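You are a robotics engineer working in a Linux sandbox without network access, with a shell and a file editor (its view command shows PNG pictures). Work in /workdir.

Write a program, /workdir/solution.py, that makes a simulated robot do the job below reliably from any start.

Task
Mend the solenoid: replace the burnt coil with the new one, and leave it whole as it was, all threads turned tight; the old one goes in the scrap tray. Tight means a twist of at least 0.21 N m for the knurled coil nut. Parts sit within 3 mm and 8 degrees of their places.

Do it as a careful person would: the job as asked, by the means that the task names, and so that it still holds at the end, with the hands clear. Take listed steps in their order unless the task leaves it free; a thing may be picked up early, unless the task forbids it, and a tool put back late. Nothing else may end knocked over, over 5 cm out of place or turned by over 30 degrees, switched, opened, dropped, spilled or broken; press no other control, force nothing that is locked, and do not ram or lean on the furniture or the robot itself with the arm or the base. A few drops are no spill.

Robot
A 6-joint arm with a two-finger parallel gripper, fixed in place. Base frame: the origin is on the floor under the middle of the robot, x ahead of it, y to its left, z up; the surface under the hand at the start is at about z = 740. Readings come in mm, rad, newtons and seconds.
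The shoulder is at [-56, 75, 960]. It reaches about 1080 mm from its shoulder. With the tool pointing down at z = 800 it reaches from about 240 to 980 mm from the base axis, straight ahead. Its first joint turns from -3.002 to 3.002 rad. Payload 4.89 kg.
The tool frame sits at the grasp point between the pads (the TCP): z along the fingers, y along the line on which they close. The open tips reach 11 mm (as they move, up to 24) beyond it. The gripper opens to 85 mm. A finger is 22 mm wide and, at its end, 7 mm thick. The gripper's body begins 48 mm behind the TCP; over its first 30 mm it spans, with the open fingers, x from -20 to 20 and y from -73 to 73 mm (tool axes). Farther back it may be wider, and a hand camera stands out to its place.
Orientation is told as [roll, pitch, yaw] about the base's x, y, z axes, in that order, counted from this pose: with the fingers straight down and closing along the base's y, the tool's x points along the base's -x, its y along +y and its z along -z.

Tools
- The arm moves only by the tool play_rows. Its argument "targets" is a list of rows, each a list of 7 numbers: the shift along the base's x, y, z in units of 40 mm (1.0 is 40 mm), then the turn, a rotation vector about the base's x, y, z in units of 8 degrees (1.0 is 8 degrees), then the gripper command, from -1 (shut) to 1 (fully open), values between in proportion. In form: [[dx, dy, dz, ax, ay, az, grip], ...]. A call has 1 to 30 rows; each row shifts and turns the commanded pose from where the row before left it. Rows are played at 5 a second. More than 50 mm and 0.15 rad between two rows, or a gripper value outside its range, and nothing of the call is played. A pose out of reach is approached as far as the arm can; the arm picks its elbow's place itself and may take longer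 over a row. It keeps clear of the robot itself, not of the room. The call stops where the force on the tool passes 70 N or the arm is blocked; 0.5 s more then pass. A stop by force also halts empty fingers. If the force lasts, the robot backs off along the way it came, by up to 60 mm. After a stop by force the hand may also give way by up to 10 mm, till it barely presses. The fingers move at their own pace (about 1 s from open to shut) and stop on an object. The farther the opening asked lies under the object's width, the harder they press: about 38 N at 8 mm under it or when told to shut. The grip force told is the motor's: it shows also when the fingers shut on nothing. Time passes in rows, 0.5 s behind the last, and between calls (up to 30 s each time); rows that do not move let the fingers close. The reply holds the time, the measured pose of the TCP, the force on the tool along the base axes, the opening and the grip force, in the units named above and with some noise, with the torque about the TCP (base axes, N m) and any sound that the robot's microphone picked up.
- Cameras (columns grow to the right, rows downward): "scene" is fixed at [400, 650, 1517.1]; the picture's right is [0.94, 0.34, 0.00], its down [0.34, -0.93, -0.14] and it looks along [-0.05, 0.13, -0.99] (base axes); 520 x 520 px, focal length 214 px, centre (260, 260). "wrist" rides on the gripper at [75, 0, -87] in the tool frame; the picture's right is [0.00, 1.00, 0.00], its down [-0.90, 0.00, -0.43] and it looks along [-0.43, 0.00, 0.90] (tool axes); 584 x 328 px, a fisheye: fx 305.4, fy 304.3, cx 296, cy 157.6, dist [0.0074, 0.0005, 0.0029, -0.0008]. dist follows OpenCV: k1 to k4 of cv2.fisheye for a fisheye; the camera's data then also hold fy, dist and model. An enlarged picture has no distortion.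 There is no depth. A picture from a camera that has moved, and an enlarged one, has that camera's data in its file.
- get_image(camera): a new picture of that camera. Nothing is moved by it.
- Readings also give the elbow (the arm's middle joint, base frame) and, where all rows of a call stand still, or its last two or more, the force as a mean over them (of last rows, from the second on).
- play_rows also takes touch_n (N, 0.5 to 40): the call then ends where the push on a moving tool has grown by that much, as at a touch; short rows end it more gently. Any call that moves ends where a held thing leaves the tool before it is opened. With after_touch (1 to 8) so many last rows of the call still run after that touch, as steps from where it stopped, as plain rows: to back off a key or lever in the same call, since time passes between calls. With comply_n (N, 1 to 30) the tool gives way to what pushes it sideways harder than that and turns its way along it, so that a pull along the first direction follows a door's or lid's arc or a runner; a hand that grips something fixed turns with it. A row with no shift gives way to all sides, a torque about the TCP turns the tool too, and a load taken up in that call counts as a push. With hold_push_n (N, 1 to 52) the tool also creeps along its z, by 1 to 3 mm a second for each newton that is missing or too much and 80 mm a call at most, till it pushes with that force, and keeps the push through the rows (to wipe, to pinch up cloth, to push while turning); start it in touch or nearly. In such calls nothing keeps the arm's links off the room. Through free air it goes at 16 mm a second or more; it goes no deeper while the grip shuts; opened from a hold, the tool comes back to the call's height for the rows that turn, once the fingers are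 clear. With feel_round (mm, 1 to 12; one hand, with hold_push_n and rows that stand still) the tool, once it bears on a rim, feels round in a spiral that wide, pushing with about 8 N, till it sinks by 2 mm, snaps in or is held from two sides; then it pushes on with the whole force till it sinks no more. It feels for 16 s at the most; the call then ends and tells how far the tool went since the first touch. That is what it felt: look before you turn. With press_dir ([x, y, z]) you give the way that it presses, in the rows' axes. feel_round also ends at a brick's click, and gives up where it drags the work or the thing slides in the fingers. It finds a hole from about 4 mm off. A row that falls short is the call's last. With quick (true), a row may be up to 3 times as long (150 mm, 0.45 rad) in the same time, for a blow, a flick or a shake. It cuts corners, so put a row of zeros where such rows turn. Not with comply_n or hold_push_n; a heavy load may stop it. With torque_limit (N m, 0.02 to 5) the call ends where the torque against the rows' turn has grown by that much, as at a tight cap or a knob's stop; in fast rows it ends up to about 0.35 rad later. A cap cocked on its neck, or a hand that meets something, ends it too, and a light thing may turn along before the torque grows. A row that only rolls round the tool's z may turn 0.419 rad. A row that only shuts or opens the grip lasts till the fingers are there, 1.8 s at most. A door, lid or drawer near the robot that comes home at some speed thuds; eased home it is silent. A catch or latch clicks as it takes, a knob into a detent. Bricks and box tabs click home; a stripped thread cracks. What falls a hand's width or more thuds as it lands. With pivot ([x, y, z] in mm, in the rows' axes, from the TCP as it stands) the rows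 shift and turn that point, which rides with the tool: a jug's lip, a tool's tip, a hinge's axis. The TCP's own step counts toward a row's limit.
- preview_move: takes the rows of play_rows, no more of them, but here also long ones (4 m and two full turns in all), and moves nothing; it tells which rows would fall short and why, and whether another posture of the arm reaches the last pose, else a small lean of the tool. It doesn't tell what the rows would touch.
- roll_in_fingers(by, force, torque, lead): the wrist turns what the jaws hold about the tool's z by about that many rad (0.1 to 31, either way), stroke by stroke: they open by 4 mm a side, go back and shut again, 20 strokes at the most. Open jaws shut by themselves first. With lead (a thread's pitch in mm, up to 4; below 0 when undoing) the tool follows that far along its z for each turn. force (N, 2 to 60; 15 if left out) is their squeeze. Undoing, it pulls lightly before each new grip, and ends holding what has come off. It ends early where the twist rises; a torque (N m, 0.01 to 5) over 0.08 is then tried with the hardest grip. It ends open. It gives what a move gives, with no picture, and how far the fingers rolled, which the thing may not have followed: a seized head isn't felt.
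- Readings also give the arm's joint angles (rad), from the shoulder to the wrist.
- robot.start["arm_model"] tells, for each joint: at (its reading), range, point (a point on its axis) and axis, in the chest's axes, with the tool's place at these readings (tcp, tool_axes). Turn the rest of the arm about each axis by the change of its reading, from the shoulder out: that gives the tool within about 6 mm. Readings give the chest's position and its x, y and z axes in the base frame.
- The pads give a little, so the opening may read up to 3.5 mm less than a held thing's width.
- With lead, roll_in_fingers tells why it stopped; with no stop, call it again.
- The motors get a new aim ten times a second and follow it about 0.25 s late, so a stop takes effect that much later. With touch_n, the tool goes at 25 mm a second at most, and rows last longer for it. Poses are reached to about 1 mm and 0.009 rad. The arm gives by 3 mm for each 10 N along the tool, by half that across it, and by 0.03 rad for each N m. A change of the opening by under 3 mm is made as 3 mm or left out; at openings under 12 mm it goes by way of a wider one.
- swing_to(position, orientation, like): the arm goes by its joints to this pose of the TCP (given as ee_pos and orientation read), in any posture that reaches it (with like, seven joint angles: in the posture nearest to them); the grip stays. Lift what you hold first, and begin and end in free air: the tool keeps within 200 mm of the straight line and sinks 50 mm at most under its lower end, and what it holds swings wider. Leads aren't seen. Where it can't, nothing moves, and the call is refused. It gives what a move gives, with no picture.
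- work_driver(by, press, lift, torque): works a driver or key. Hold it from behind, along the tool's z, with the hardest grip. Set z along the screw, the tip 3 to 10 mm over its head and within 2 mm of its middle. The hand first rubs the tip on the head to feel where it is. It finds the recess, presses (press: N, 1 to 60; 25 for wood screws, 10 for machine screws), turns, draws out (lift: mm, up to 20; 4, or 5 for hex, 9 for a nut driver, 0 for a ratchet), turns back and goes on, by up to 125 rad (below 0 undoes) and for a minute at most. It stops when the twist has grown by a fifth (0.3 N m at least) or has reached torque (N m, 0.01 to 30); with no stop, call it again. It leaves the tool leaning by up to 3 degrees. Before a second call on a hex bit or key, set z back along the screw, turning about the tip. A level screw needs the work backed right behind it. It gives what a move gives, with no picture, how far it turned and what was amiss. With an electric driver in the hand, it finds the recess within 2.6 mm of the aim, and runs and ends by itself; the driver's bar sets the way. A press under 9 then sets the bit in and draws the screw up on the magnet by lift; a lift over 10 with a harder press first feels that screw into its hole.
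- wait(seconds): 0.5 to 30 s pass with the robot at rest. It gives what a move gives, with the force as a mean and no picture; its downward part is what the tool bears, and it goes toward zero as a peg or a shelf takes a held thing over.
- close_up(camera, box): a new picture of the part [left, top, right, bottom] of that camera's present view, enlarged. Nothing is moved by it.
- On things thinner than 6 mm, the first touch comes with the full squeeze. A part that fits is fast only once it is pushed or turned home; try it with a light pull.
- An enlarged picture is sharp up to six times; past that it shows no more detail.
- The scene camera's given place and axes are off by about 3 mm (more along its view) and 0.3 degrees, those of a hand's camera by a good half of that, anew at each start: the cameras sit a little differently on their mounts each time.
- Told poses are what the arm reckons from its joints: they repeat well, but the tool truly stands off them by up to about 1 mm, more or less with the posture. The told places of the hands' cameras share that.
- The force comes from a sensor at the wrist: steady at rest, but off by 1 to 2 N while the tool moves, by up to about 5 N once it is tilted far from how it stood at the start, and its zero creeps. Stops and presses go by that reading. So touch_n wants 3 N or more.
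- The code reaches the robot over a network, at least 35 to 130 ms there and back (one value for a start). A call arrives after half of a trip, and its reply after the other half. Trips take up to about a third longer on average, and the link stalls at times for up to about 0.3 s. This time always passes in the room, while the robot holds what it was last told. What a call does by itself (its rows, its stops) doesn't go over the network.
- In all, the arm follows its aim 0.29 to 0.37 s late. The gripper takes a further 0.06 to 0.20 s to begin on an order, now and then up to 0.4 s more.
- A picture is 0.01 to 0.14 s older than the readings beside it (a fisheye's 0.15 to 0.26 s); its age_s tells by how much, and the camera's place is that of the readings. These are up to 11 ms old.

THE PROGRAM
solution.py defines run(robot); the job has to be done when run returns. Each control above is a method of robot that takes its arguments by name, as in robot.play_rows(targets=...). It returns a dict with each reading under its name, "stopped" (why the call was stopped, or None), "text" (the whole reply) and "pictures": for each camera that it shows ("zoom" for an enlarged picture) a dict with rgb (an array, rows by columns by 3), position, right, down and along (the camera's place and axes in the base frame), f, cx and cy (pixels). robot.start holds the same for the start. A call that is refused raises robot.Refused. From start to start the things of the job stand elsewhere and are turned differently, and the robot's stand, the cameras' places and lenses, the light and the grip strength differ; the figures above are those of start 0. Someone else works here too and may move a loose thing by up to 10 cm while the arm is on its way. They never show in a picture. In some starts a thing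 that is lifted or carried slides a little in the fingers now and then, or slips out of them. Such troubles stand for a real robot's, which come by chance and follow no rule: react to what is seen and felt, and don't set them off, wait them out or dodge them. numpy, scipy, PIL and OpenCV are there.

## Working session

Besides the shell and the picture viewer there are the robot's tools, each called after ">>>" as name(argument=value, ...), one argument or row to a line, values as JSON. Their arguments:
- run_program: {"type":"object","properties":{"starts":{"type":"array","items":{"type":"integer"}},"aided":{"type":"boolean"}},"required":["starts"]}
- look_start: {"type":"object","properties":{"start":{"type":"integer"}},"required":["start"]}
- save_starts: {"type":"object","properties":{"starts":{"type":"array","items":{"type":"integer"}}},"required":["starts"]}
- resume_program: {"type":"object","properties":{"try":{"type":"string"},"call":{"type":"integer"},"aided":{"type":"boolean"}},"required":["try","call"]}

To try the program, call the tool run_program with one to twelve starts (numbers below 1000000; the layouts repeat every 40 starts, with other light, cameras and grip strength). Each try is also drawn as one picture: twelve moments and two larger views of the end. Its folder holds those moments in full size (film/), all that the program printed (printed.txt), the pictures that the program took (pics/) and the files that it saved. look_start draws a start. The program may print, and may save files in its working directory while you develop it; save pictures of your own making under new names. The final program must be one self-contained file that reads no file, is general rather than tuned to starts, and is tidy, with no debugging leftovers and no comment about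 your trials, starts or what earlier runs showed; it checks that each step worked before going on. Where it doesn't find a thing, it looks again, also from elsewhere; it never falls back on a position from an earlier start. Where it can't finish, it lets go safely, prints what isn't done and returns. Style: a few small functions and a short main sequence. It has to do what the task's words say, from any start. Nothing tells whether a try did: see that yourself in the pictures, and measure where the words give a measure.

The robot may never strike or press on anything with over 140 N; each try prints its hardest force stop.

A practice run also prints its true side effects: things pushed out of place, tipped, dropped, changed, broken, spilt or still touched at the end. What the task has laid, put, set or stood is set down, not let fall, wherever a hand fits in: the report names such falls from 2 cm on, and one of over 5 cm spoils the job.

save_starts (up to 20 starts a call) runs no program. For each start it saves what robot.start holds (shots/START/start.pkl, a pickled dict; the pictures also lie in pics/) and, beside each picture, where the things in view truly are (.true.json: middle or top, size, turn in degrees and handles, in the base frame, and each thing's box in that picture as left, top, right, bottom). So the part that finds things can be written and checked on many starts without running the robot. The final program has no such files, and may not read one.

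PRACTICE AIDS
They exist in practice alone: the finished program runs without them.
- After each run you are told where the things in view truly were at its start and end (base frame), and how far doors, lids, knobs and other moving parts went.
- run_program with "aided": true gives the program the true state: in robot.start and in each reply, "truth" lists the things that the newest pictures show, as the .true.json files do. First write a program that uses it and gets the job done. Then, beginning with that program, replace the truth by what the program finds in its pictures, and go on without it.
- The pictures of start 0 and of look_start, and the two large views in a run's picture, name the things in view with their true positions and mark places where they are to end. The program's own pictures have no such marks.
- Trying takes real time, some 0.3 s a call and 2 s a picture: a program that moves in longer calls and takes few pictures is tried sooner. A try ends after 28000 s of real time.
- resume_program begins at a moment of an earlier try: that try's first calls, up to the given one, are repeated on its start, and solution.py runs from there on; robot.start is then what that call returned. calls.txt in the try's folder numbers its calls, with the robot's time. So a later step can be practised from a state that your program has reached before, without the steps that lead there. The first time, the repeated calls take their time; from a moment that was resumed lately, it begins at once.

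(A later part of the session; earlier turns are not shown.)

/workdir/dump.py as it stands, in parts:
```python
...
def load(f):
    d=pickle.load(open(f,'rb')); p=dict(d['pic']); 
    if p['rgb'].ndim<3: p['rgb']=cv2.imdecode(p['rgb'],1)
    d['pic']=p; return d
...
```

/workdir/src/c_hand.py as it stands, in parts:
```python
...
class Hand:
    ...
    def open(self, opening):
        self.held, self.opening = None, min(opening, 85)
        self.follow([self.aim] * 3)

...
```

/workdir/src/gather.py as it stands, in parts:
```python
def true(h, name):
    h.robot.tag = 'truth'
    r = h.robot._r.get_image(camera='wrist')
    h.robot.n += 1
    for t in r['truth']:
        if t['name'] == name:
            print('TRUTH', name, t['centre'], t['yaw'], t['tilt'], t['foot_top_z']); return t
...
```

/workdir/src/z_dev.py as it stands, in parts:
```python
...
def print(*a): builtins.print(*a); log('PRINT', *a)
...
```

View /workdir/runs/014_start5/film.png

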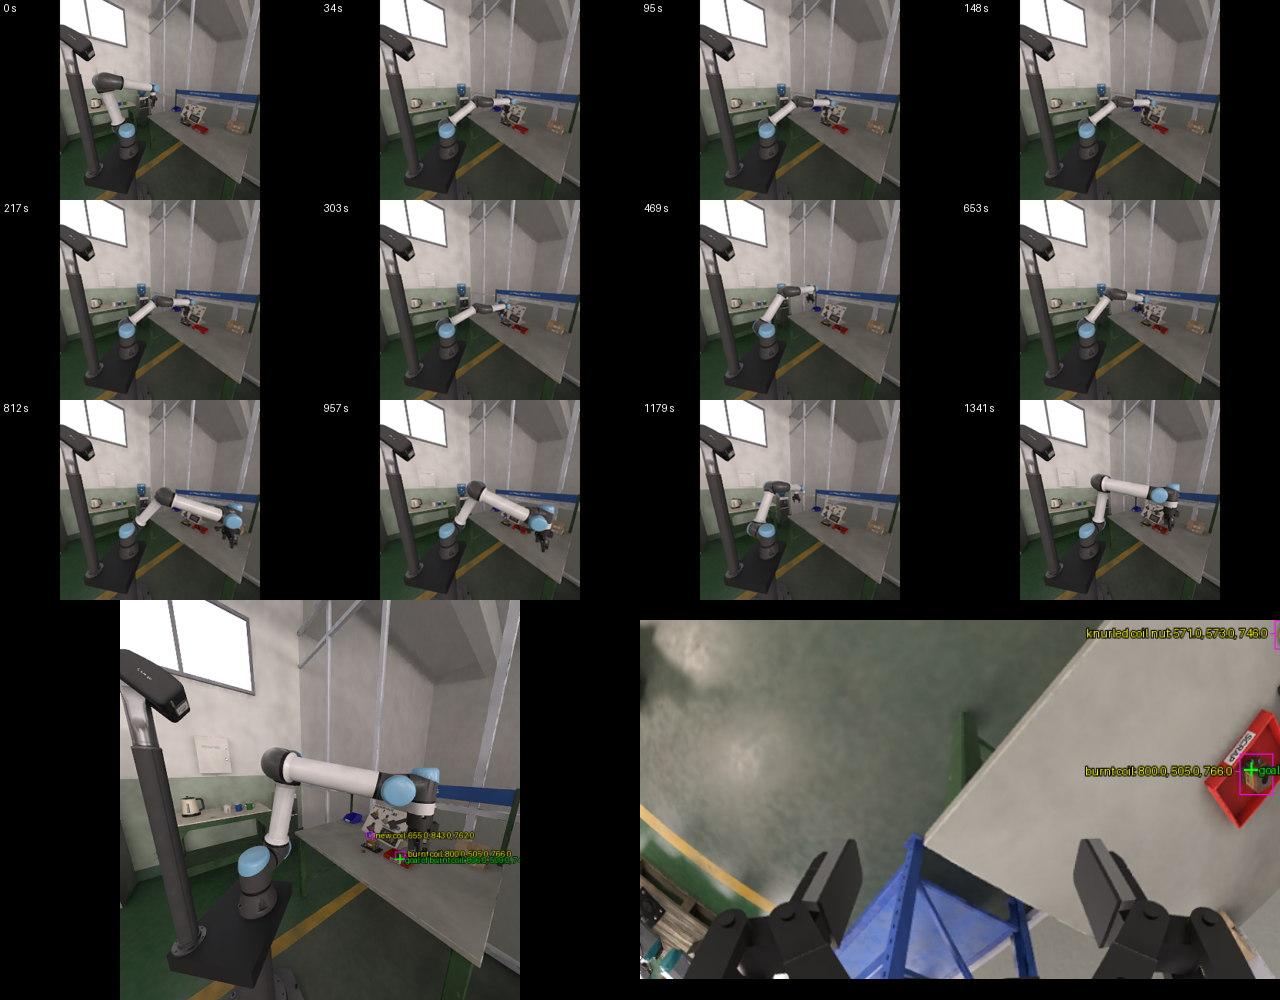

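```bash
cd /workdir && ls && cat build.sh && wc -l src/*.py && cat src/a_geometry.py src/b_vision.py
```

```text
__pycache__
build.sh
dump.py
hue.py
lib0.py
lib1.py
mont.py
pics
runs
shots
solution.py
src
start0
t1.py
t2.py
t3.py
t4.py
t5.py
t6.py
t7.py
v
vt.py
#!/bin/sh
cd /workdir; cat src/a_geometry.py src/b_vision.py src/c_hand.py src/d_bench.py src/e_job.py "$@" > solution.py; python3 -m py_compile solution.py && wc -l solution.py
   65 src/a_geometry.py
  122 src/b_vision.py
   83 src/c_hand.py
  203 src/d_bench.py
   25 src/dev.py
  152 src/e_job.py
  110 src/gather.py
  108 src/hand0.py
   50 src/z_dev.py
  918 total
"""Replace the burnt coil of a solenoid valve. Lengths are in mm, angles in rad, poses are 4 x 4 matrices."""
from dataclasses import dataclass

import cv2
import numpy as np
from numpy.linalg import inv, norm
from scipy.spatial.transform import Rotation

X, Y, Z = np.eye(3)
QUARTER = np.pi / 2


class Trouble(Exception):
    """A move did not turn out as it should."""


def turn(vector):
    return Rotation.from_rotvec(vector).as_matrix()


def rotvec(matrix):
    return Rotation.from_matrix(matrix[:3, :3]).as_rotvec()


def pose(origin, axes=np.eye(3)):
    frame = np.eye(4)
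    frame[:3, :3], frame[:3, 3] = axes[:3, :3], origin
    return frame


def level(origin, yaw):
    return pose(origin, turn(yaw * Z))


def place(frame):
    return frame[:3, 3]


def carried(frame, points):
    return np.asarray(points, float) @ frame[:3, :3].T + place(frame)


def nudged(frame, shift, swing=(0, 0, 0)):
    return pose(place(frame) + shift, turn(swing) @ frame[:3, :3])


def at_height(point, z):
    return np.array([point[0], point[1], z], float)


def bearing(vector):
    return np.arctan2(vector[1], vector[0])


def wrapped(angle):
    return (angle + np.pi) % (2 * np.pi) - np.pi


def circle(radius, z, count=32):
    angles = np.linspace(0, 2 * np.pi, count, endpoint=False)
    return np.c_[radius * np.cos(angles), radius * np.sin(angles), np.full(count, z)]


def box(xs, ys, zs):
    return np.stack(np.meshgrid(xs, ys, zs), -1).reshape(-1, 3).astype(float)


# A shape is a list of convex patches: points, share of the part's colour (0.5: either way), the way it faces.
NUT = [(np.vstack([circle(r, z) for r, z in ((13.4, -6.5), (14.15, -5.8), (14.15, 5.8), (13.4, 6.5))]), 1, None),
       (circle(6.4, 6.5), 0.5, Z), (circle(6.4, -6.5), 0.5, -Z)]
COIL = [(box((-34, -24), (-9, 9), (-8, 12)), 0, None),
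        (box((-24.3, -19), (-13.6, 13.6), (-12, 15.7)), 1, None),
        (np.vstack([circle(4, 0, 16) + corner for corner in box((-15, 15), (-16, 16), (-22, 22))]), 1, None),
        (circle(12.8, 22), 0, Z), (circle(7.5, 22), 0.5, Z), (circle(7.5, -22), 0.5, -Z),
        (box((-13.3, 13.3), [20], (-7, 11.7)), 0, Y), (box((-13.3, 13.3), [-20], (-7, 11.7)), 0, -Y)]
TRAY = [(box((-65, 65), (-85, 85), (-15, 15)), 1, None)]
# Lowest hue, highest hue, least chroma.
RED, BROWN, BRASS, BLUE = (-15, 8, 0.2), (8, 27, 0.06), (27, 62, 0.1), (210, 237, 0.2)


@dataclass(eq=False)
class Part:
    name: str
    colour: tuple
    shape: list
    free: tuple  # which of x, y, z and the turns about them a picture can tell
    rests: tuple = (0 * Z,)  # turns from upright that it can lie in
    least: float = 0.85  # the fit that counts as seeing it
    at: np.ndarray = None

    def __post_init__(self):
        self.points = np.vstack([points for points, _, _ in self.shape])
        self.radius = norm(self.points, axis=1).max()

    def lowest(self, at):
        return carried(at, self.points)[:, 2].min()

    def resting(self, spot, axes):
        at = pose(spot, axes)
        return nudged(at, (spot[2] - self.lowest(at)) * Z)

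    def ways_to_lie(self, spot):
        return [self.resting(spot, turn(k * QUARTER / 2 * Z) @ turn(rest)) for rest in self.rests for k in range(8)]

    def upright(self):
        return self.at[2, 2] > 0.8


class View:
    """A picture with its camera; white is the colour of the bench top in it."""

    def __init__(self, picture, white=None, offset=0):
        self.picture = picture
        self.axes = np.array([picture["right"], picture["down"], picture["along"]], float)
        self.origin = np.array(picture["position"], float) + offset
        self.white = np.median(picture["rgb"], axis=(0, 1)) if white is None else white
        balanced = cv2.GaussianBlur(np.float32(picture["rgb"] / self.white), (0, 0), 1.0)
        self.hsv = cv2.cvtColor(balanced, cv2.COLOR_RGB2HSV)

    def pixels(self, points):
        x, y, depth = self.axes @ (np.reshape(points, (-1, 3)) - self.origin).T
        f, scale = self.picture["f"], 1 / np.maximum(depth, 1.0)
        if self.picture.get("model") == "fisheye":
            aside = np.hypot(x, y) + 1e-9
            angle = np.arctan2(aside, depth)
            scale = angle * np.polyval([*self.picture["dist"][::-1], 1], angle ** 2) / aside
        return np.c_[f * scale * x + self.picture["cx"], self.picture.get("fy", f) * scale * y + self.picture["cy"]]

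    def mask(self, colour):
        hue, saturation, value = cv2.split(self.hsv)
        low, high, least = colour
        chroma = saturation * value * ((hue - low) % 360 < high - low) * (saturation > 0.18)
        return np.float32(chroma > np.maximum(least, 0.5 * cv2.dilate(chroma, np.ones((7, 7)))))

    def patches(self, part, height):
        """Places within reach, at that height, with a patch of about the part's colour and size; the best first."""
        steps = np.arange(-1000, 1000, 4)
        grid = box(steps, steps, [height])
        where = np.float32(self.pixels(grid)).reshape(len(steps), len(steps), 2)
        plan = cv2.remap(self.mask(part.colour), where, None, cv2.INTER_LINEAR)
        score = cv2.GaussianBlur(plan, (0, 0), part.radius / 8) - cv2.GaussianBlur(plan, (0, 0), part.radius / 3)
        peaks = (score > 0.08) & (score == cv2.dilate(score, np.ones((9, 9))))
        found = grid[peaks.ravel()][np.argsort(-score[peaks])]
        return [spot for spot in found if norm(spot[:2]) < 1020]

    def draw(self, shape, at):
        canvas = np.zeros(self.hsv.shape[:2], np.uint8)
        eye = carried(inv(at), self.origin)
        for points, share, facing in shape:
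            if facing is None or facing @ (eye - points[0]) > 0:
                outline = cv2.convexHull(np.int32(self.pixels(carried(at, points)) * 16))
                cv2.fillConvexPoly(canvas, outline, int(200 * share), shift=4)
        return canvas


def softened(image, blur):
    small = cv2.resize(image, None, fx=0.25, fy=0.25, interpolation=cv2.INTER_AREA)
    return cv2.GaussianBlur(np.float32(small), (0, 0), blur / 4).ravel()


def fit(view, mask, shape, at, free, blurs):
    """Shift and turn a shape till its drawing covers the mask. Gives how well it does (1 at best) and the pose."""
    def drawn(step=np.zeros(6)):
        return view.draw(shape, nudged(at, step[:3], step[3:]))

    def misfit():
        drawing = drawn()
        return (200 * mask - drawing) * (drawing != 100)

    for blur in blurs:
        steps = np.diag([1, 1, 1, 0.05, 0.05, 0.05])[list(free)] * blur / 8
        slopes = np.array([softened(drawn(step), blur) - softened(drawn(-step), blur) for step in steps]) / 2
        normal = slopes @ slopes.T
        normal += np.eye(len(steps)) * (1e-3 * normal.diagonal().mean() + 1)
        step = np.clip(np.linalg.solve(normal, slopes @ softened(misfit(), blur)), -3, 3) @ steps
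        at = nudged(at, step[:3], step[3:])
    near = cv2.dilate(view.draw([(points, 1, None) for points, _, _ in shape], at), np.ones((25, 25))) > 0
    return 1 - (np.abs(misfit())[near].sum() + 1) / (drawn().sum() + 1), at


def recognise(view, part, guesses, free):
    mask = view.mask(part.colour)
    if len(guesses) > 1:
        rough = [fit(view, mask, part.shape, guess, (0, 1, 5), (48, 32, 24, 16, 8)) for guess in guesses]
        guesses = [at for _, at in sorted(rough, key=lambda result: -result[0])[:6]]
    fine = [fit(view, mask, part.shape, guess, free, (24, 24, 16, 16, 8, 8, 8, 4, 4, 4)) for guess in guesses]
    return max(fine, key=lambda result: result[0])
```

```bash
cd /workdir && cat src/c_hand.py src/d_bench.py
```

```text
FINGERTIPS = 23.5  # beyond the grasp point
WRIST_RANGE = 2.75


class Hand:
    """The gripper. In its frame the fingers point along -z and close along y, and the camera sits towards -x."""

    def __init__(self, robot):
        self.robot, self.opening, self.held, self.grip = robot, 85, None, None
        self.read(robot.start)
        self.aim = self.at
        self.skew = wrapped(robot.start["joint angles"][0] - bearing(place(self.at)))

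    def read(self, reply):
        self.at = pose(reply["ee_pos"], Rotation.from_euler("xyz", reply["orientation"]).as_matrix())
        self.width, self.twist = reply["gripper_width"], reply["ft_torque"][2]

    def middle(self, point):
        """The yaw that leaves the wrist in the middle of its range."""
        return bearing(point) + self.skew

    def way(self, goal, speed=150, count=None):
        """Poses from the present aim to the goal, five to the second, the wrist turning within its range."""
        ends = []
        for frame in (self.aim, goal):
            tilt, middle = Rotation.align_vectors(frame[:3, 2], Z)[0].as_rotvec(), self.middle(place(frame))
            ends.append(np.r_[place(frame), tilt, middle + wrapped(bearing(turn(-tilt) @ frame[:3, 0]) - middle)])
        change = ends[1] - ends[0]
        count = count or int(max(norm(change[:3]) * 5 / speed, norm(change[3:]) / 0.135)) + 1
        return [pose(p[:3], turn(p[3:6]) @ turn(p[6] * Z)) for p in np.linspace(*ends, count + 1)[1:]]

    def rows(self, poses):
        return [[*(place(b) - place(a)) / 40, *np.degrees(rotvec(b @ inv(a))) / 8, self.opening / 42.5 - 1]
                for a, b in zip([self.aim] + poses, poses)]

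    def follow(self, poses, **limits):
        """Play the poses; True if the robot stopped on the way."""
        for first in range(0, len(poses), 30):
            lot = poses[first:first + 30]
            reply = self.robot.play_rows(targets=self.rows(lot), **limits)
            self.read(reply)
            shift, swing = place(self.at) - place(lot[-1]), rotvec(self.at @ inv(lot[-1]))
            self.aim = nudged(lot[-1], shift * (1 if norm(shift) > 1.5 else 0.3),
                              swing * (1 if norm(swing) > 0.015 else 0.3))
            if self.held:
                self.held.at = self.at @ self.grip
                if self.width < 10 or "left the tool" in (reply["stopped"] or ""):
                    name, self.held = self.held.name, None
                    self.robot.wait(seconds=4)
                    raise Trouble(f"the {name} slipped out of the fingers")
            if reply["stopped"]:
                return True
        return False

    def move(self, goal, speed=150, **limits):
        return self.follow(self.way(goal, speed), **limits)

    def rest(self):
        self.follow([self.aim] * 2)

    def leaning(self, goal):
        """The goal, with the fingers leaning outwards as far as it takes to reach it from above."""
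        across = turn(bearing(place(goal)) * Z) @ -Y
        for angle in np.radians([0, 3, 6, 9, 12, 16, 20]):
            above = nudged(goal, 65 * Z + 5 * np.cross(Z, across), angle * across)
            if "would fall short" not in self.robot.preview_move(targets=self.rows(self.way(above, count=8))):
                return nudged(goal, 0, angle * across)
        raise Trouble("the place is out of reach")

    def open(self, opening):
        self.held, self.opening = None, min(opening, 85)
        self.follow([self.aim] * 3)

    def close_on(self, part, width):
        self.opening = 0
        self.follow([self.aim] * 3)
        if abs(self.width - width) > 5:
            raise Trouble(f"the fingers missed the {part.name}")

    def hold(self, part):
        self.held, self.grip = part, inv(self.at) @ part.at


# Heights over the middle of a seated coil.
BENCH_TOP, NUT_SEATED, NUT_FREE = -92, 28.5, 38.5
# Tops of the valve's plate, body and coil, to keep the hand clear of.
VALVE_TOPS = np.vstack([box(np.linspace(*xs, 12), np.linspace(*ys, 18), [z]) for xs, ys, z in
                        (((-45, 45), (-75, 75), -81), ((-38, 38), (-54, 54), -24), ((-34, 19), (-20, 20), 35))])
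TRAY_RIM = np.vstack([box((-65, 65), np.arange(-85, 86, 5), [15]), box(np.arange(-65, 66, 5), (-85, 85), [15])])
COIL_RESTS = (0 * X, QUARTER * X, -QUARTER * X, QUARTER * Y, -0.7 * Y, np.pi * X)


def clearance(points, hand, opening):
    """How far the points stay from the fingers, knuckles, body and camera of a hand that comes from above."""
    x, y, z = carried(inv(hand), points).T
    y, half = np.abs(y), opening / 2
    blocks = ((-11, 11, half, half + 9, -FINGERTIPS), (-12, 12, half, half + 16, -2), (-18, 18, half, half + 33, 18),
              (-20, 20, 0, 68, 48), (-40, 40, 0, 45, 78), (-100, 0, 0, 30, 65))
    return min(np.max([x0 - x, x - x1, y0 - y, y - y1, z0 - z], axis=0).min() for x0, x1, y0, y1, z0 in blocks)


class Bench:
    """What is known of the work place, and the ways to find, pick up and put down its parts."""

    def __init__(self, robot):
        self.robot, self.hand = robot, Hand(robot)
        self.tray = Part("scrap tray", RED, TRAY, (0, 1, 5), least=0.7)
        self.valve = Part("valve", BROWN, COIL + [(NUT[0][0] + NUT_SEATED * Z, 0, None)], (0, 1, 2, 5))
        self.nut = Part("coil nut", BRASS, NUT, (0, 1, 2, 5), (0 * X, QUARTER * Y))
        self.old = Part("burnt coil", BROWN, COIL, range(6), COIL_RESTS)
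        self.new = Part("new coil", BLUE, COIL, range(6), COIL_RESTS)
        self.top, self.camera_error, self.bumps = 740.0, np.zeros(3), []
        self.wide, self.wide_from = View(robot.start["pictures"]["wrist"]), self.hand.at

    def from_valve(self, point):
        return np.inf if self.valve.at is None else norm((point - place(self.valve.at))[:2])

    def travel(self, goal):
        """Go to the goal, or to just above it where it lies low: close over the bench, and high over the valve."""
        hand = self.hand
        hang = place(hand.at)[2] - hand.held.lowest(hand.held.at) if hand.held else FINGERTIPS

        def raised(frame):
            floor = self.top + hang + np.clip(263 - 2 * self.from_valve(place(frame)), 55, 143)
            return nudged(frame, max(floor - place(frame)[2], 0) * Z)

        rise = raised(hand.aim)
        if place(rise)[2] > place(hand.aim)[2] + 2 and hand.move(rise, 50, touch_n=25):
            raise Trouble("the hand is caught")
        if hand.follow([raised(frame) for frame in hand.way(raised(goal), 100 if hand.held else 120)]):
            raise Trouble("the arm stopped on its way")

    def look_over(self, point, height=185):
        spot = at_height(point * np.clip(norm(point[:2]), 380, 830) / norm(point[:2]), self.top + height)
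        if self.from_valve(point) < 30 and height < 200:
            spot = at_height(point, self.top + 170)
        self.hand.opening = 85
        self.travel(level(spot, self.hand.middle(spot)))

    def sees(self, part, guesses, free=None, least=None):
        """Take a close picture of the first guess's place, and note the part's pose if it is there."""
        self.hand.rest()
        point = carried(self.wide_from @ inv(self.hand.at), place(guesses[0]))
        half = self.wide.picture["f"] * (part.radius + 25) / norm(point - self.wide.origin)
        middle, size = self.wide.pixels(point)[0], self.wide.hsv.shape[1::-1]
        corners = np.clip([middle - half, middle + half], 0, size).astype(int)
        if (corners[1] - corners[0] < half).any():
            return False
        picture = self.robot.close_up(camera="wrist", box=corners.ravel().tolist())["pictures"]["zoom"]
        view = View(picture, self.wide.white, self.hand.at[:3, :3] @ self.camera_error)
        score, at = recognise(view, part, guesses, free or part.free)
        if score < (least or part.least) or part.lowest(at) < self.top - 15:
            return False
        part.at = at
        return True

    def places_to_look(self, part, near, height):
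        """Patches of the part's colour, seen from high over a place and then from all round it."""
        tried = []
        for offset in [0 * Z, *circle(220, 0, 4), *circle(450, 0, 6)]:
            self.look_over(near + offset, 320)
            self.hand.rest()
            picture = self.robot.get_image(camera="wrist")["pictures"]["wrist"]
            self.wide, self.wide_from = View(picture, None if self.valve.at is None else self.wide.white), self.hand.at
            for spot in sorted(self.wide.patches(part, height + min(part.radius, 30) / 2)[:8], key=lambda p: norm(p - near)):
                if all(norm(spot - other) > 12 for other in tried):
                    tried.append(spot)
                    yield at_height(spot, height)

    def find(self, part, near=None):
        deck = self.top - BENCH_TOP - 22
        if part.at is not None:
            near = place(part.at)
            self.look_over(near)
            ground = at_height(near, self.top) if self.from_valve(near) > 30 else at_height(place(self.valve.at), deck)
            if self.sees(part, part.ways_to_lie(ground) + [part.at]):
                return
        for spot in self.places_to_look(part, near, deck if part is self.valve else self.top):
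            self.look_over(spot)
            if self.sees(part, part.ways_to_lie(spot)):
                return
        raise Trouble(f"the {part.name} is not to be seen")

    def obstacles(self, but):
        loose = [carried(part.at, part.points) for part in (self.nut, self.old, self.new)
                 if part is not but and part.at is not None]
        return np.vstack([carried(self.valve.at, VALVE_TOPS), carried(self.tray.at, TRAY_RIM), *loose, *self.bumps])

    def choose_grip(self, part):
        """The hand's pose and the width for a grip, and its turn from the grip that would serve best.

        That one has the camera on the terminals' side, or on the side that is to come up when the part is tipped.
        """
        x, _, z = part.at[:3, :3].T
        if part is not self.nut:
            best, costs = bearing(x if abs(x[2]) < 0.7 else -z), {0: 0, np.pi: 1, QUARTER: 4, -QUARTER: 4}
        elif part.upright():
            best, costs = bearing(self.valve.at[:, 0]), {off: abs(off) for off in np.arange(-11, 13) * np.pi / 12}
        else:
            best, costs = bearing(z), {0: 0, np.pi: 0}
        choices, points = [], self.obstacles(part)
        for off, cost in costs.items():
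            hand = level(place(part.at) + (20 if part is self.nut else 18) * Z, best + off)
            across = carried(inv(hand) @ part.at, part.points)[:, 1]
            hand, width = hand @ pose((across.min() + across.max()) / 2 * Y), np.ptp(across)
            if abs(wrapped(best + off - self.hand.middle(place(hand)))) < WRIST_RANGE:
                room = 3 if self.from_valve(place(hand)) < 10 else clearance(points, hand, width + 12)
                choices.append((min(room, 3) - cost, hand, width, 0 if part is self.nut else off))
        return max(choices, key=lambda choice: choice[0])[1:]

    def pick(self, part):
        """Grip the part after a last look from just above it; gives the turn from the best grip."""
        hand = self.hand
        planned, width, _ = self.choose_grip(part)
        hand.opening = min(width + 12, 85)
        self.travel(hand.leaning(planned))
        if not self.sees(part, [part.at]):
            raise Trouble(f"the {part.name} is no longer there")
        grip, width, off = self.choose_grip(part)
        grip = hand.leaning(grip)
        self.travel(grip)
        if hand.move(grip, 25, touch_n=6):
            raise Trouble(f"the fingers met something on their way to the {part.name}")
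        hand.close_on(part, width)
        if part is self.nut and part.upright():
            part.at = level(place(part.at), bearing(grip[:, 0]))
        hand.hold(part)
        return off

    def lower(self, goal, touch, slack):
        """Feel the way down to the goal and let go there."""
        hand, part = self.hand, self.hand.held
        hand.move(nudged(goal, max(place(hand.aim)[2] - place(goal)[2], 0) * Z))
        touched = hand.move(nudged(goal, (slack + 4) * Z), 25, touch_n=touch + 3)
        touched = touched or hand.move(nudged(goal, -(slack + 5) * Z), 8, touch_n=touch)
        if not touched or place(hand.at)[2] > place(goal)[2] + slack:
            self.bumps.append(place(part.at))
            raise Trouble(f"the {part.name} did not come to rest where it should")
        hand.open(hand.width + 12)

    def lay(self, spot, yaw=None, tip=0.0):
        """Set the held part down on a spot, with the hand at that yaw and tipped camera up by so much."""
        hand, middle = self.hand, self.hand.middle(spot)
        as_it_is = middle + np.clip(wrapped(bearing(hand.aim[:, 0]) - middle), -2.5, 2.5)
        self.travel(hand.leaning(level(spot + 40 * Z, as_it_is)))
        axes = turn((middle if yaw is None else yaw) * Z) @ turn(tip * Y)
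        goal = hand.leaning(hand.held.resting(spot, axes @ hand.grip[:3, :3]) @ inv(hand.grip))
        self.travel(goal)
        self.lower(goal, 4, 8)

    def free_spot(self):
        """A place in front of the valve with room for the held part."""
        points, room = self.obstacles(self.hand.held), 50 if self.hand.held is self.nut else 105
        spots = [carried(self.valve.at, turn(angle * Z) @ (-far * X) + BENCH_TOP * Z)
                 for far in (100, 130, 160, 190) for angle in (0, 0.35, -0.35, 0.7, -0.7)]
        return max(spots, key=lambda spot: min(norm((points - spot)[:, :2], axis=1).min(), room))

    def fetch(self, part):
        """Pick the part up. True if it is held ready to be fitted; else it is set down in a better way."""
        off, hand = self.pick(part), self.hand
        askew = part is self.nut and part.lowest(part.at) > self.top + 3
        if off == 0 and part.upright() and not askew:
            return True
        spot = self.free_spot()
        if off == 0 and not part.upright():
            self.lay(spot, hand.middle(spot) + 2.1, np.radians(65))
        else:
            self.lay(spot, hand.middle(spot) + off / 2)
        return False

    def put_on_valve(self, height, touch):
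        hand, part = self.hand, self.hand.held
        seat = nudged(self.valve.at, height * Z)
        self.travel(seat @ inv(hand.grip))
        if not self.sees(part, [part.at]):
            raise Trouble(f"the {part.name} has shifted in the fingers")
        hand.hold(part)
        self.lower(seat @ inv(hand.grip), touch, 2.5)

    def let_go(self):
        if self.hand.held:
            self.lay(self.free_spot())
        elif self.hand.opening == 0:
            self.hand.open(self.hand.width + 12)
```

```bash
cd /workdir && cat src/e_job.py src/z_dev.py
```

```text
PITCH = 1.75
SWING = 2.5  # a stroke on the nut turns it by twice this
STROKE_LEAD = PITCH * SWING / np.pi
TIGHT = 0.3  # N m; 0.21 is asked for


def over_nut(bench, height, swing):
    """The hand's pose on a nut that stands so high, with the wrist turned from its middle by swing."""
    point = place(bench.valve.at) + (height + 20) * Z
    return level(point, bench.hand.middle(point) + swing)


def grip_nut(bench, height, swing):
    hand, grip = bench.hand, over_nut(bench, height, swing)
    hand.open(40)
    if place(hand.at)[2] > place(grip)[2] + 15:
        bench.travel(grip)
        if hand.move(grip, 25, touch_n=6):
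            raise Trouble("the fingers met something on their way to the nut")
    hand.move(grip)
    hand.close_on(bench.nut, 28)


def nut_height(bench):
    """How high the nut stands on the stud; None if it is not on it."""
    bench.look_over(place(bench.valve.at))
    if bench.sees(bench.nut, [nudged(bench.valve.at, (NUT_SEATED + 5) * Z)], free=[2], least=0.6):
        return (place(bench.nut.at) - place(bench.valve.at))[2]
    return None


def snug_up(bench, zero):
    """Turn on in small steps; True once the twist shows that the nut is tight."""
    hand, twists = bench.hand, []
    for _ in range(30):
        step = nudged(hand.aim, 0, -0.015 * Z)
        hand.follow([step, step])
        twists.append(hand.twist - zero)
        if np.sum(np.array(twists) > TIGHT) >= 2 or np.sum(np.array(twists) > 0.8 * TIGHT) >= 7:
            return True
    return False


def find_parts(bench):
    """Find tray, valve and new coil; measure the valve's axis from two sides and its height by touch."""
    hand, valve, nut = bench.hand, bench.valve, bench.nut
    scene = View(bench.robot.get_image(camera="scene")["pictures"]["scene"])
    valve.at = None
    bench.find(bench.tray, [*scene.patches(bench.tray, bench.top), place(hand.at)][0])
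    bench.find(valve, place(bench.tray.at))
    sights = []
    for swing in (-QUARTER, QUARTER):
        bench.travel(over_nut(bench, NUT_SEATED + 40, swing))
        if not (bench.sees(valve, [valve.at]) and bench.sees(nut, [nudged(valve.at, NUT_SEATED * Z)])):
            raise Trouble("the nut on the valve is not to be seen")
        sights.append((place(nut.at), hand.at[:3, :3], bearing(valve.at[:, 0])))
    middle = (sights[0][0] + sights[1][0]) / 2
    hand.opening = 0
    bench.travel(level(middle, hand.middle(middle)))
    if not hand.move(nudged(hand.aim, (middle[2] + FINGERTIPS - 6 - place(hand.aim)[2]) * Z), 8, touch_n=3):
        raise Trouble("the nut on the valve is not to be felt")
    middle[2] = place(hand.at)[2] - FINGERTIPS - 6.5
    bench.camera_error += np.mean([(middle - seen) @ axes for seen, axes, _ in sights], axis=0)
    valve.at = level(middle - NUT_SEATED * Z, sights[0][2] + wrapped(sights[1][2] - sights[0][2]) / 2)
    bench.top, bench.old.at = place(valve.at)[2] + BENCH_TOP, valve.at
    bench.find(bench.new, place(valve.at))
    return True


def take_off_nut(bench):
    hand, height = bench.hand, nut_height(bench)
    if height is None:
        bench.find(bench.nut)
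        return True
    for _ in range(12):
        grip_nut(bench, height, -SWING)
        height = min(height + STROKE_LEAD, NUT_FREE)
        hand.move(over_nut(bench, height, SWING))
        if not hand.move(nudged(hand.aim, 8 * Z), 10, touch_n=8):
            bench.nut.at = nudged(hand.at, -20 * Z)
            hand.hold(bench.nut)
            bench.lay(bench.free_spot())
            return True
    raise Trouble("the nut does not come off")


def scrap_old_coil(bench):
    bench.find(bench.tray)
    bench.find(bench.old)
    inside = np.abs(carried(inv(bench.tray.at) @ bench.old.at, bench.old.points)[:, :2]) < (65, 85)
    if inside.all() and bench.old.lowest(bench.old.at) < bench.top + 10:
        return True
    bench.pick(bench.old)
    bench.lay(at_height(place(bench.tray.at), bench.top + 4))
    return False


def fit_new_coil(bench):
    bench.find(bench.new)
    error = inv(bench.valve.at) @ bench.new.at
    if norm(place(error)) < 2.8 and norm(rotvec(error)) < np.radians(6):
        return True
    if bench.fetch(bench.new):
        bench.put_on_valve(0, 10)
    return False


def put_on_nut(bench):
    hand, height = bench.hand, nut_height(bench)
    if height is None:
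        bench.find(bench.nut)
        if bench.fetch(bench.nut):
            bench.put_on_valve(NUT_FREE, 4)
        return False
    zero = hand.twist
    for _ in range(13):
        grip_nut(bench, height, SWING)
        height = max(height - STROKE_LEAD, NUT_SEATED)
        if hand.move(over_nut(bench, height, 0.3 - SWING), torque_limit=0.13) and snug_up(bench, zero):
            hand.open(40)
            height = nut_height(bench)
            return height is not None and height < NUT_SEATED + 2
    raise Trouble("the nut does not come tight")


def carry_out(bench, step):
    """Repeat a step till it sees that its work is done."""
    for _ in range(10):
        try:
            bench.let_go()
            if step(bench):
                return True
        except (Trouble, bench.robot.Refused) as trouble:
            print(f"{step.__name__}: {trouble}")
    return False


def withdraw(bench):
    bench.let_go()
    bench.look_over(place(bench.hand.at) * 0.8, 320)
    return True


def run(robot):
    bench = Bench(robot)
    steps = [find_parts, take_off_nut, scrap_old_coil, fit_new_coil, put_on_nut]
    while steps and carry_out(bench, steps[0]):
        steps.pop(0)
    carry_out(bench, withdraw)
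    print("Not done: " + ", ".join(step.__name__ for step in steps) if steps else "The solenoid is mended.")


import builtins, time as _time, traceback
LOG = open('log.txt', 'w')
def log(*a): builtins.print(*a, file=LOG, flush=True)
def print(*a): builtins.print(*a); log('PRINT', *a)
class Logged:
    def __init__(s, robot):
        s._r = robot; s.start = robot.start; s.Refused = robot.Refused; s.n = 0; s.truth = None; s.t = 0
    def __getattr__(s, name):
        def call(**kw):
            s.n += 1
            try: r = getattr(s._r, name)(**kw)
            except s.Refused as e: log(f' #{s.n} REFUSED {name} {e}'); raise
            if name in ('get_image', 'close_up'):
                s.truth = r.get('truth'); log(f' #{s.n} {name} {kw}')
            elif name == 'preview_move':
                if 'would fall short' in r: log(f' #{s.n} preview', r['text'][:150].replace('\n', ' '))
            else:
                t = kw.get('targets'); s.t = r['time_s']
                what = '' if t is None else f"n={len(t)} d={np.round(np.sum(t,0)[:3]*40,1).tolist()} r={np.round(np.radians(np.sum(t,0)[3:6]*8),2).tolist()}"
                skip = ('truth','stopped','text','time_s','ee_pos','orientation','force','mean force','ft_torque','gripper_width','grasp_force','joint angles','elbow','chest position','chest axes','pictures',"joints allow a turn about the tool's z of")
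                more = {k: (r[k][:70] if isinstance(r[k], str) else r[k]) for k in r if k not in skip}
                log(f" #{s.n} {r['time_s']} {what} { {k: v for k, v in kw.items() if k != 'targets'} or ''} -> {r['ee_pos']} {r['orientation']} F{r.get('mean force', r['force'])} T{r['ft_torque'][2]} w{r['gripper_width']} g{r['grasp_force']} {more or ''}")
            return r
        return call
_recognise = recognise
def recognise(view, part, guesses, free):
    t0 = _time.process_time(); score, at = _recognise(view, part, guesses, free)
    names = {'coil nut': 'knurled coil nut', 'valve': 'burnt coil'}; note = ''
    for t in ROBOT.truth or []:
        if t['name'] == names.get(part.name, part.name):
            c = place(at) if part.name in ('coil nut', 'scrap tray') else carried(at, [-7.5, 0, 0])
            note = f"err {np.round(c - t.get('centre', t.get('top')), 1).tolist()} true yaw {t['yaw']} tilt {t.get('tilt')}"
    log(f"SEES {part.name} {score:.3f} {np.round(place(at),1).tolist()} yaw {np.degrees(bearing(at[:,0])):.1f} z-axis {np.round(at[:3,2],2).tolist()} {note} cpu {_time.process_time()-t0:.1f}")
    im = view.picture['rgb'][:, :, ::-1].copy()
    im[cv2.morphologyEx(np.uint8(view.mask(part.colour)), cv2.MORPH_GRADIENT, np.ones((2, 2))) > 0] = (255, 0, 255)
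    im[cv2.morphologyEx(view.draw(part.shape, at), cv2.MORPH_GRADIENT, np.ones((2, 2))) > 0] = (0, 255, 0)
    cv2.putText(im, f'{part.name} {score:.2f}', (3, 36), 0, 0.7, (0, 255, 255), 2)
    cv2.imwrite(f's{ROBOT.n:03d}.jpg', im)
    return score, at
_carry_out = carry_out
def carry_out(bench, step):
    log('STEP', step.__name__); return _carry_out(bench, step)
_run = run
def run(robot):
    global ROBOT
    ROBOT = Logged(robot)
    _run(ROBOT)
    print('calls', ROBOT.n, 'time', ROBOT.t)
```

```bash
cd /workdir && ls runs | tail -20; ls shots/0 shots/0/pics; python3 - <<'E'
import json,glob,numpy as np
for s in range(20):
    T={}
    for f in glob.glob(f'shots/{s}/pics/*.true.json'):
        d=json.load(open(f))
        for t in (d if isinstance(d,list) else d.get('things',[])):
            T[t['name']]=t
    if s==0: print(json.dumps(T)[:2500])
    def c(n):
        t=T.get(n); return None if t is None else np.array(t.get('centre',t.get('top')))
    v=c('knurled coil nut'); 
    yaw=np.radians(T['burnt coil']['yaw']) if 'burnt coil' in T else 0
    out=[]
    for n in T:
        if n in('knurled coil nut','burnt coil'): continue
        d=(c(n)-v)[:2]; a=np.pi/4
        out.append(f"{n[:8]}({d[0]*np.cos(a)+d[1]*np.sin(a):.0f},{-d[0]*np.sin(a)+d[1]*np.cos(a):.0f})")
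    print(s,np.round(v[:2]),round(np.hypot(v[0]-60,v[1])),round(np.degrees(yaw)),' '.join(out))
E
```

```text
003_start0
004_start0
005_start0
006_start0
007_start0
008_start13
009_start11
009_start4
009_start9
010_start11
011_start11
012_start1
012_start2
012_start3
012_start5
012_start6
012_start7
013_start1
014_start1
014_start5
shots/0:
pics
start.pkl

shots/0/pics:
000_scene.json
000_scene.png
000_scene.true.json
000_wrist.json
000_wrist.png
000_wrist.true.json
{"new coil": {"name": "new coil", "centre": [278.0, 770.0, 762.0], "size": [40.0, 53.0, 44.0], "yaw": 86.0, "tilt": 0, "foot_top_z": [740.0, 784.0], "box": [229, 237, 246, 253]}, "knurled coil nut": {"name": "knurled coil nut", "centre": [537.0, 608.0, 860.0], "size": [28.0, 28.0, 13.0], "yaw": -45.0, "tilt": 0, "foot_top_z": [854.0, 867.0], "box": [294, 313, 304, 323]}, "burnt coil": {"name": "burnt coil", "centre": [532.0, 603.0, 832.0], "size": [40.0, 53.0, 44.0], "yaw": -45.0, "tilt": 0, "foot_top_z": [810.0, 854.0], "box": [286, 308, 306, 326]}, "scrap tray": {"name": "scrap tray", "top": [700.0, 474.0, 744.0], "size": [160.0, 120.0], "yaw": -45.0}}
0 [537. 608.] 773 -45 new coil(-69,298) scrap tr(21,-210)Traceback (most recent call last):
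  File "<stdin>", line 16, in <module>
TypeError: unsupported operand type(s) for -: 'float' and 'NoneType'
```

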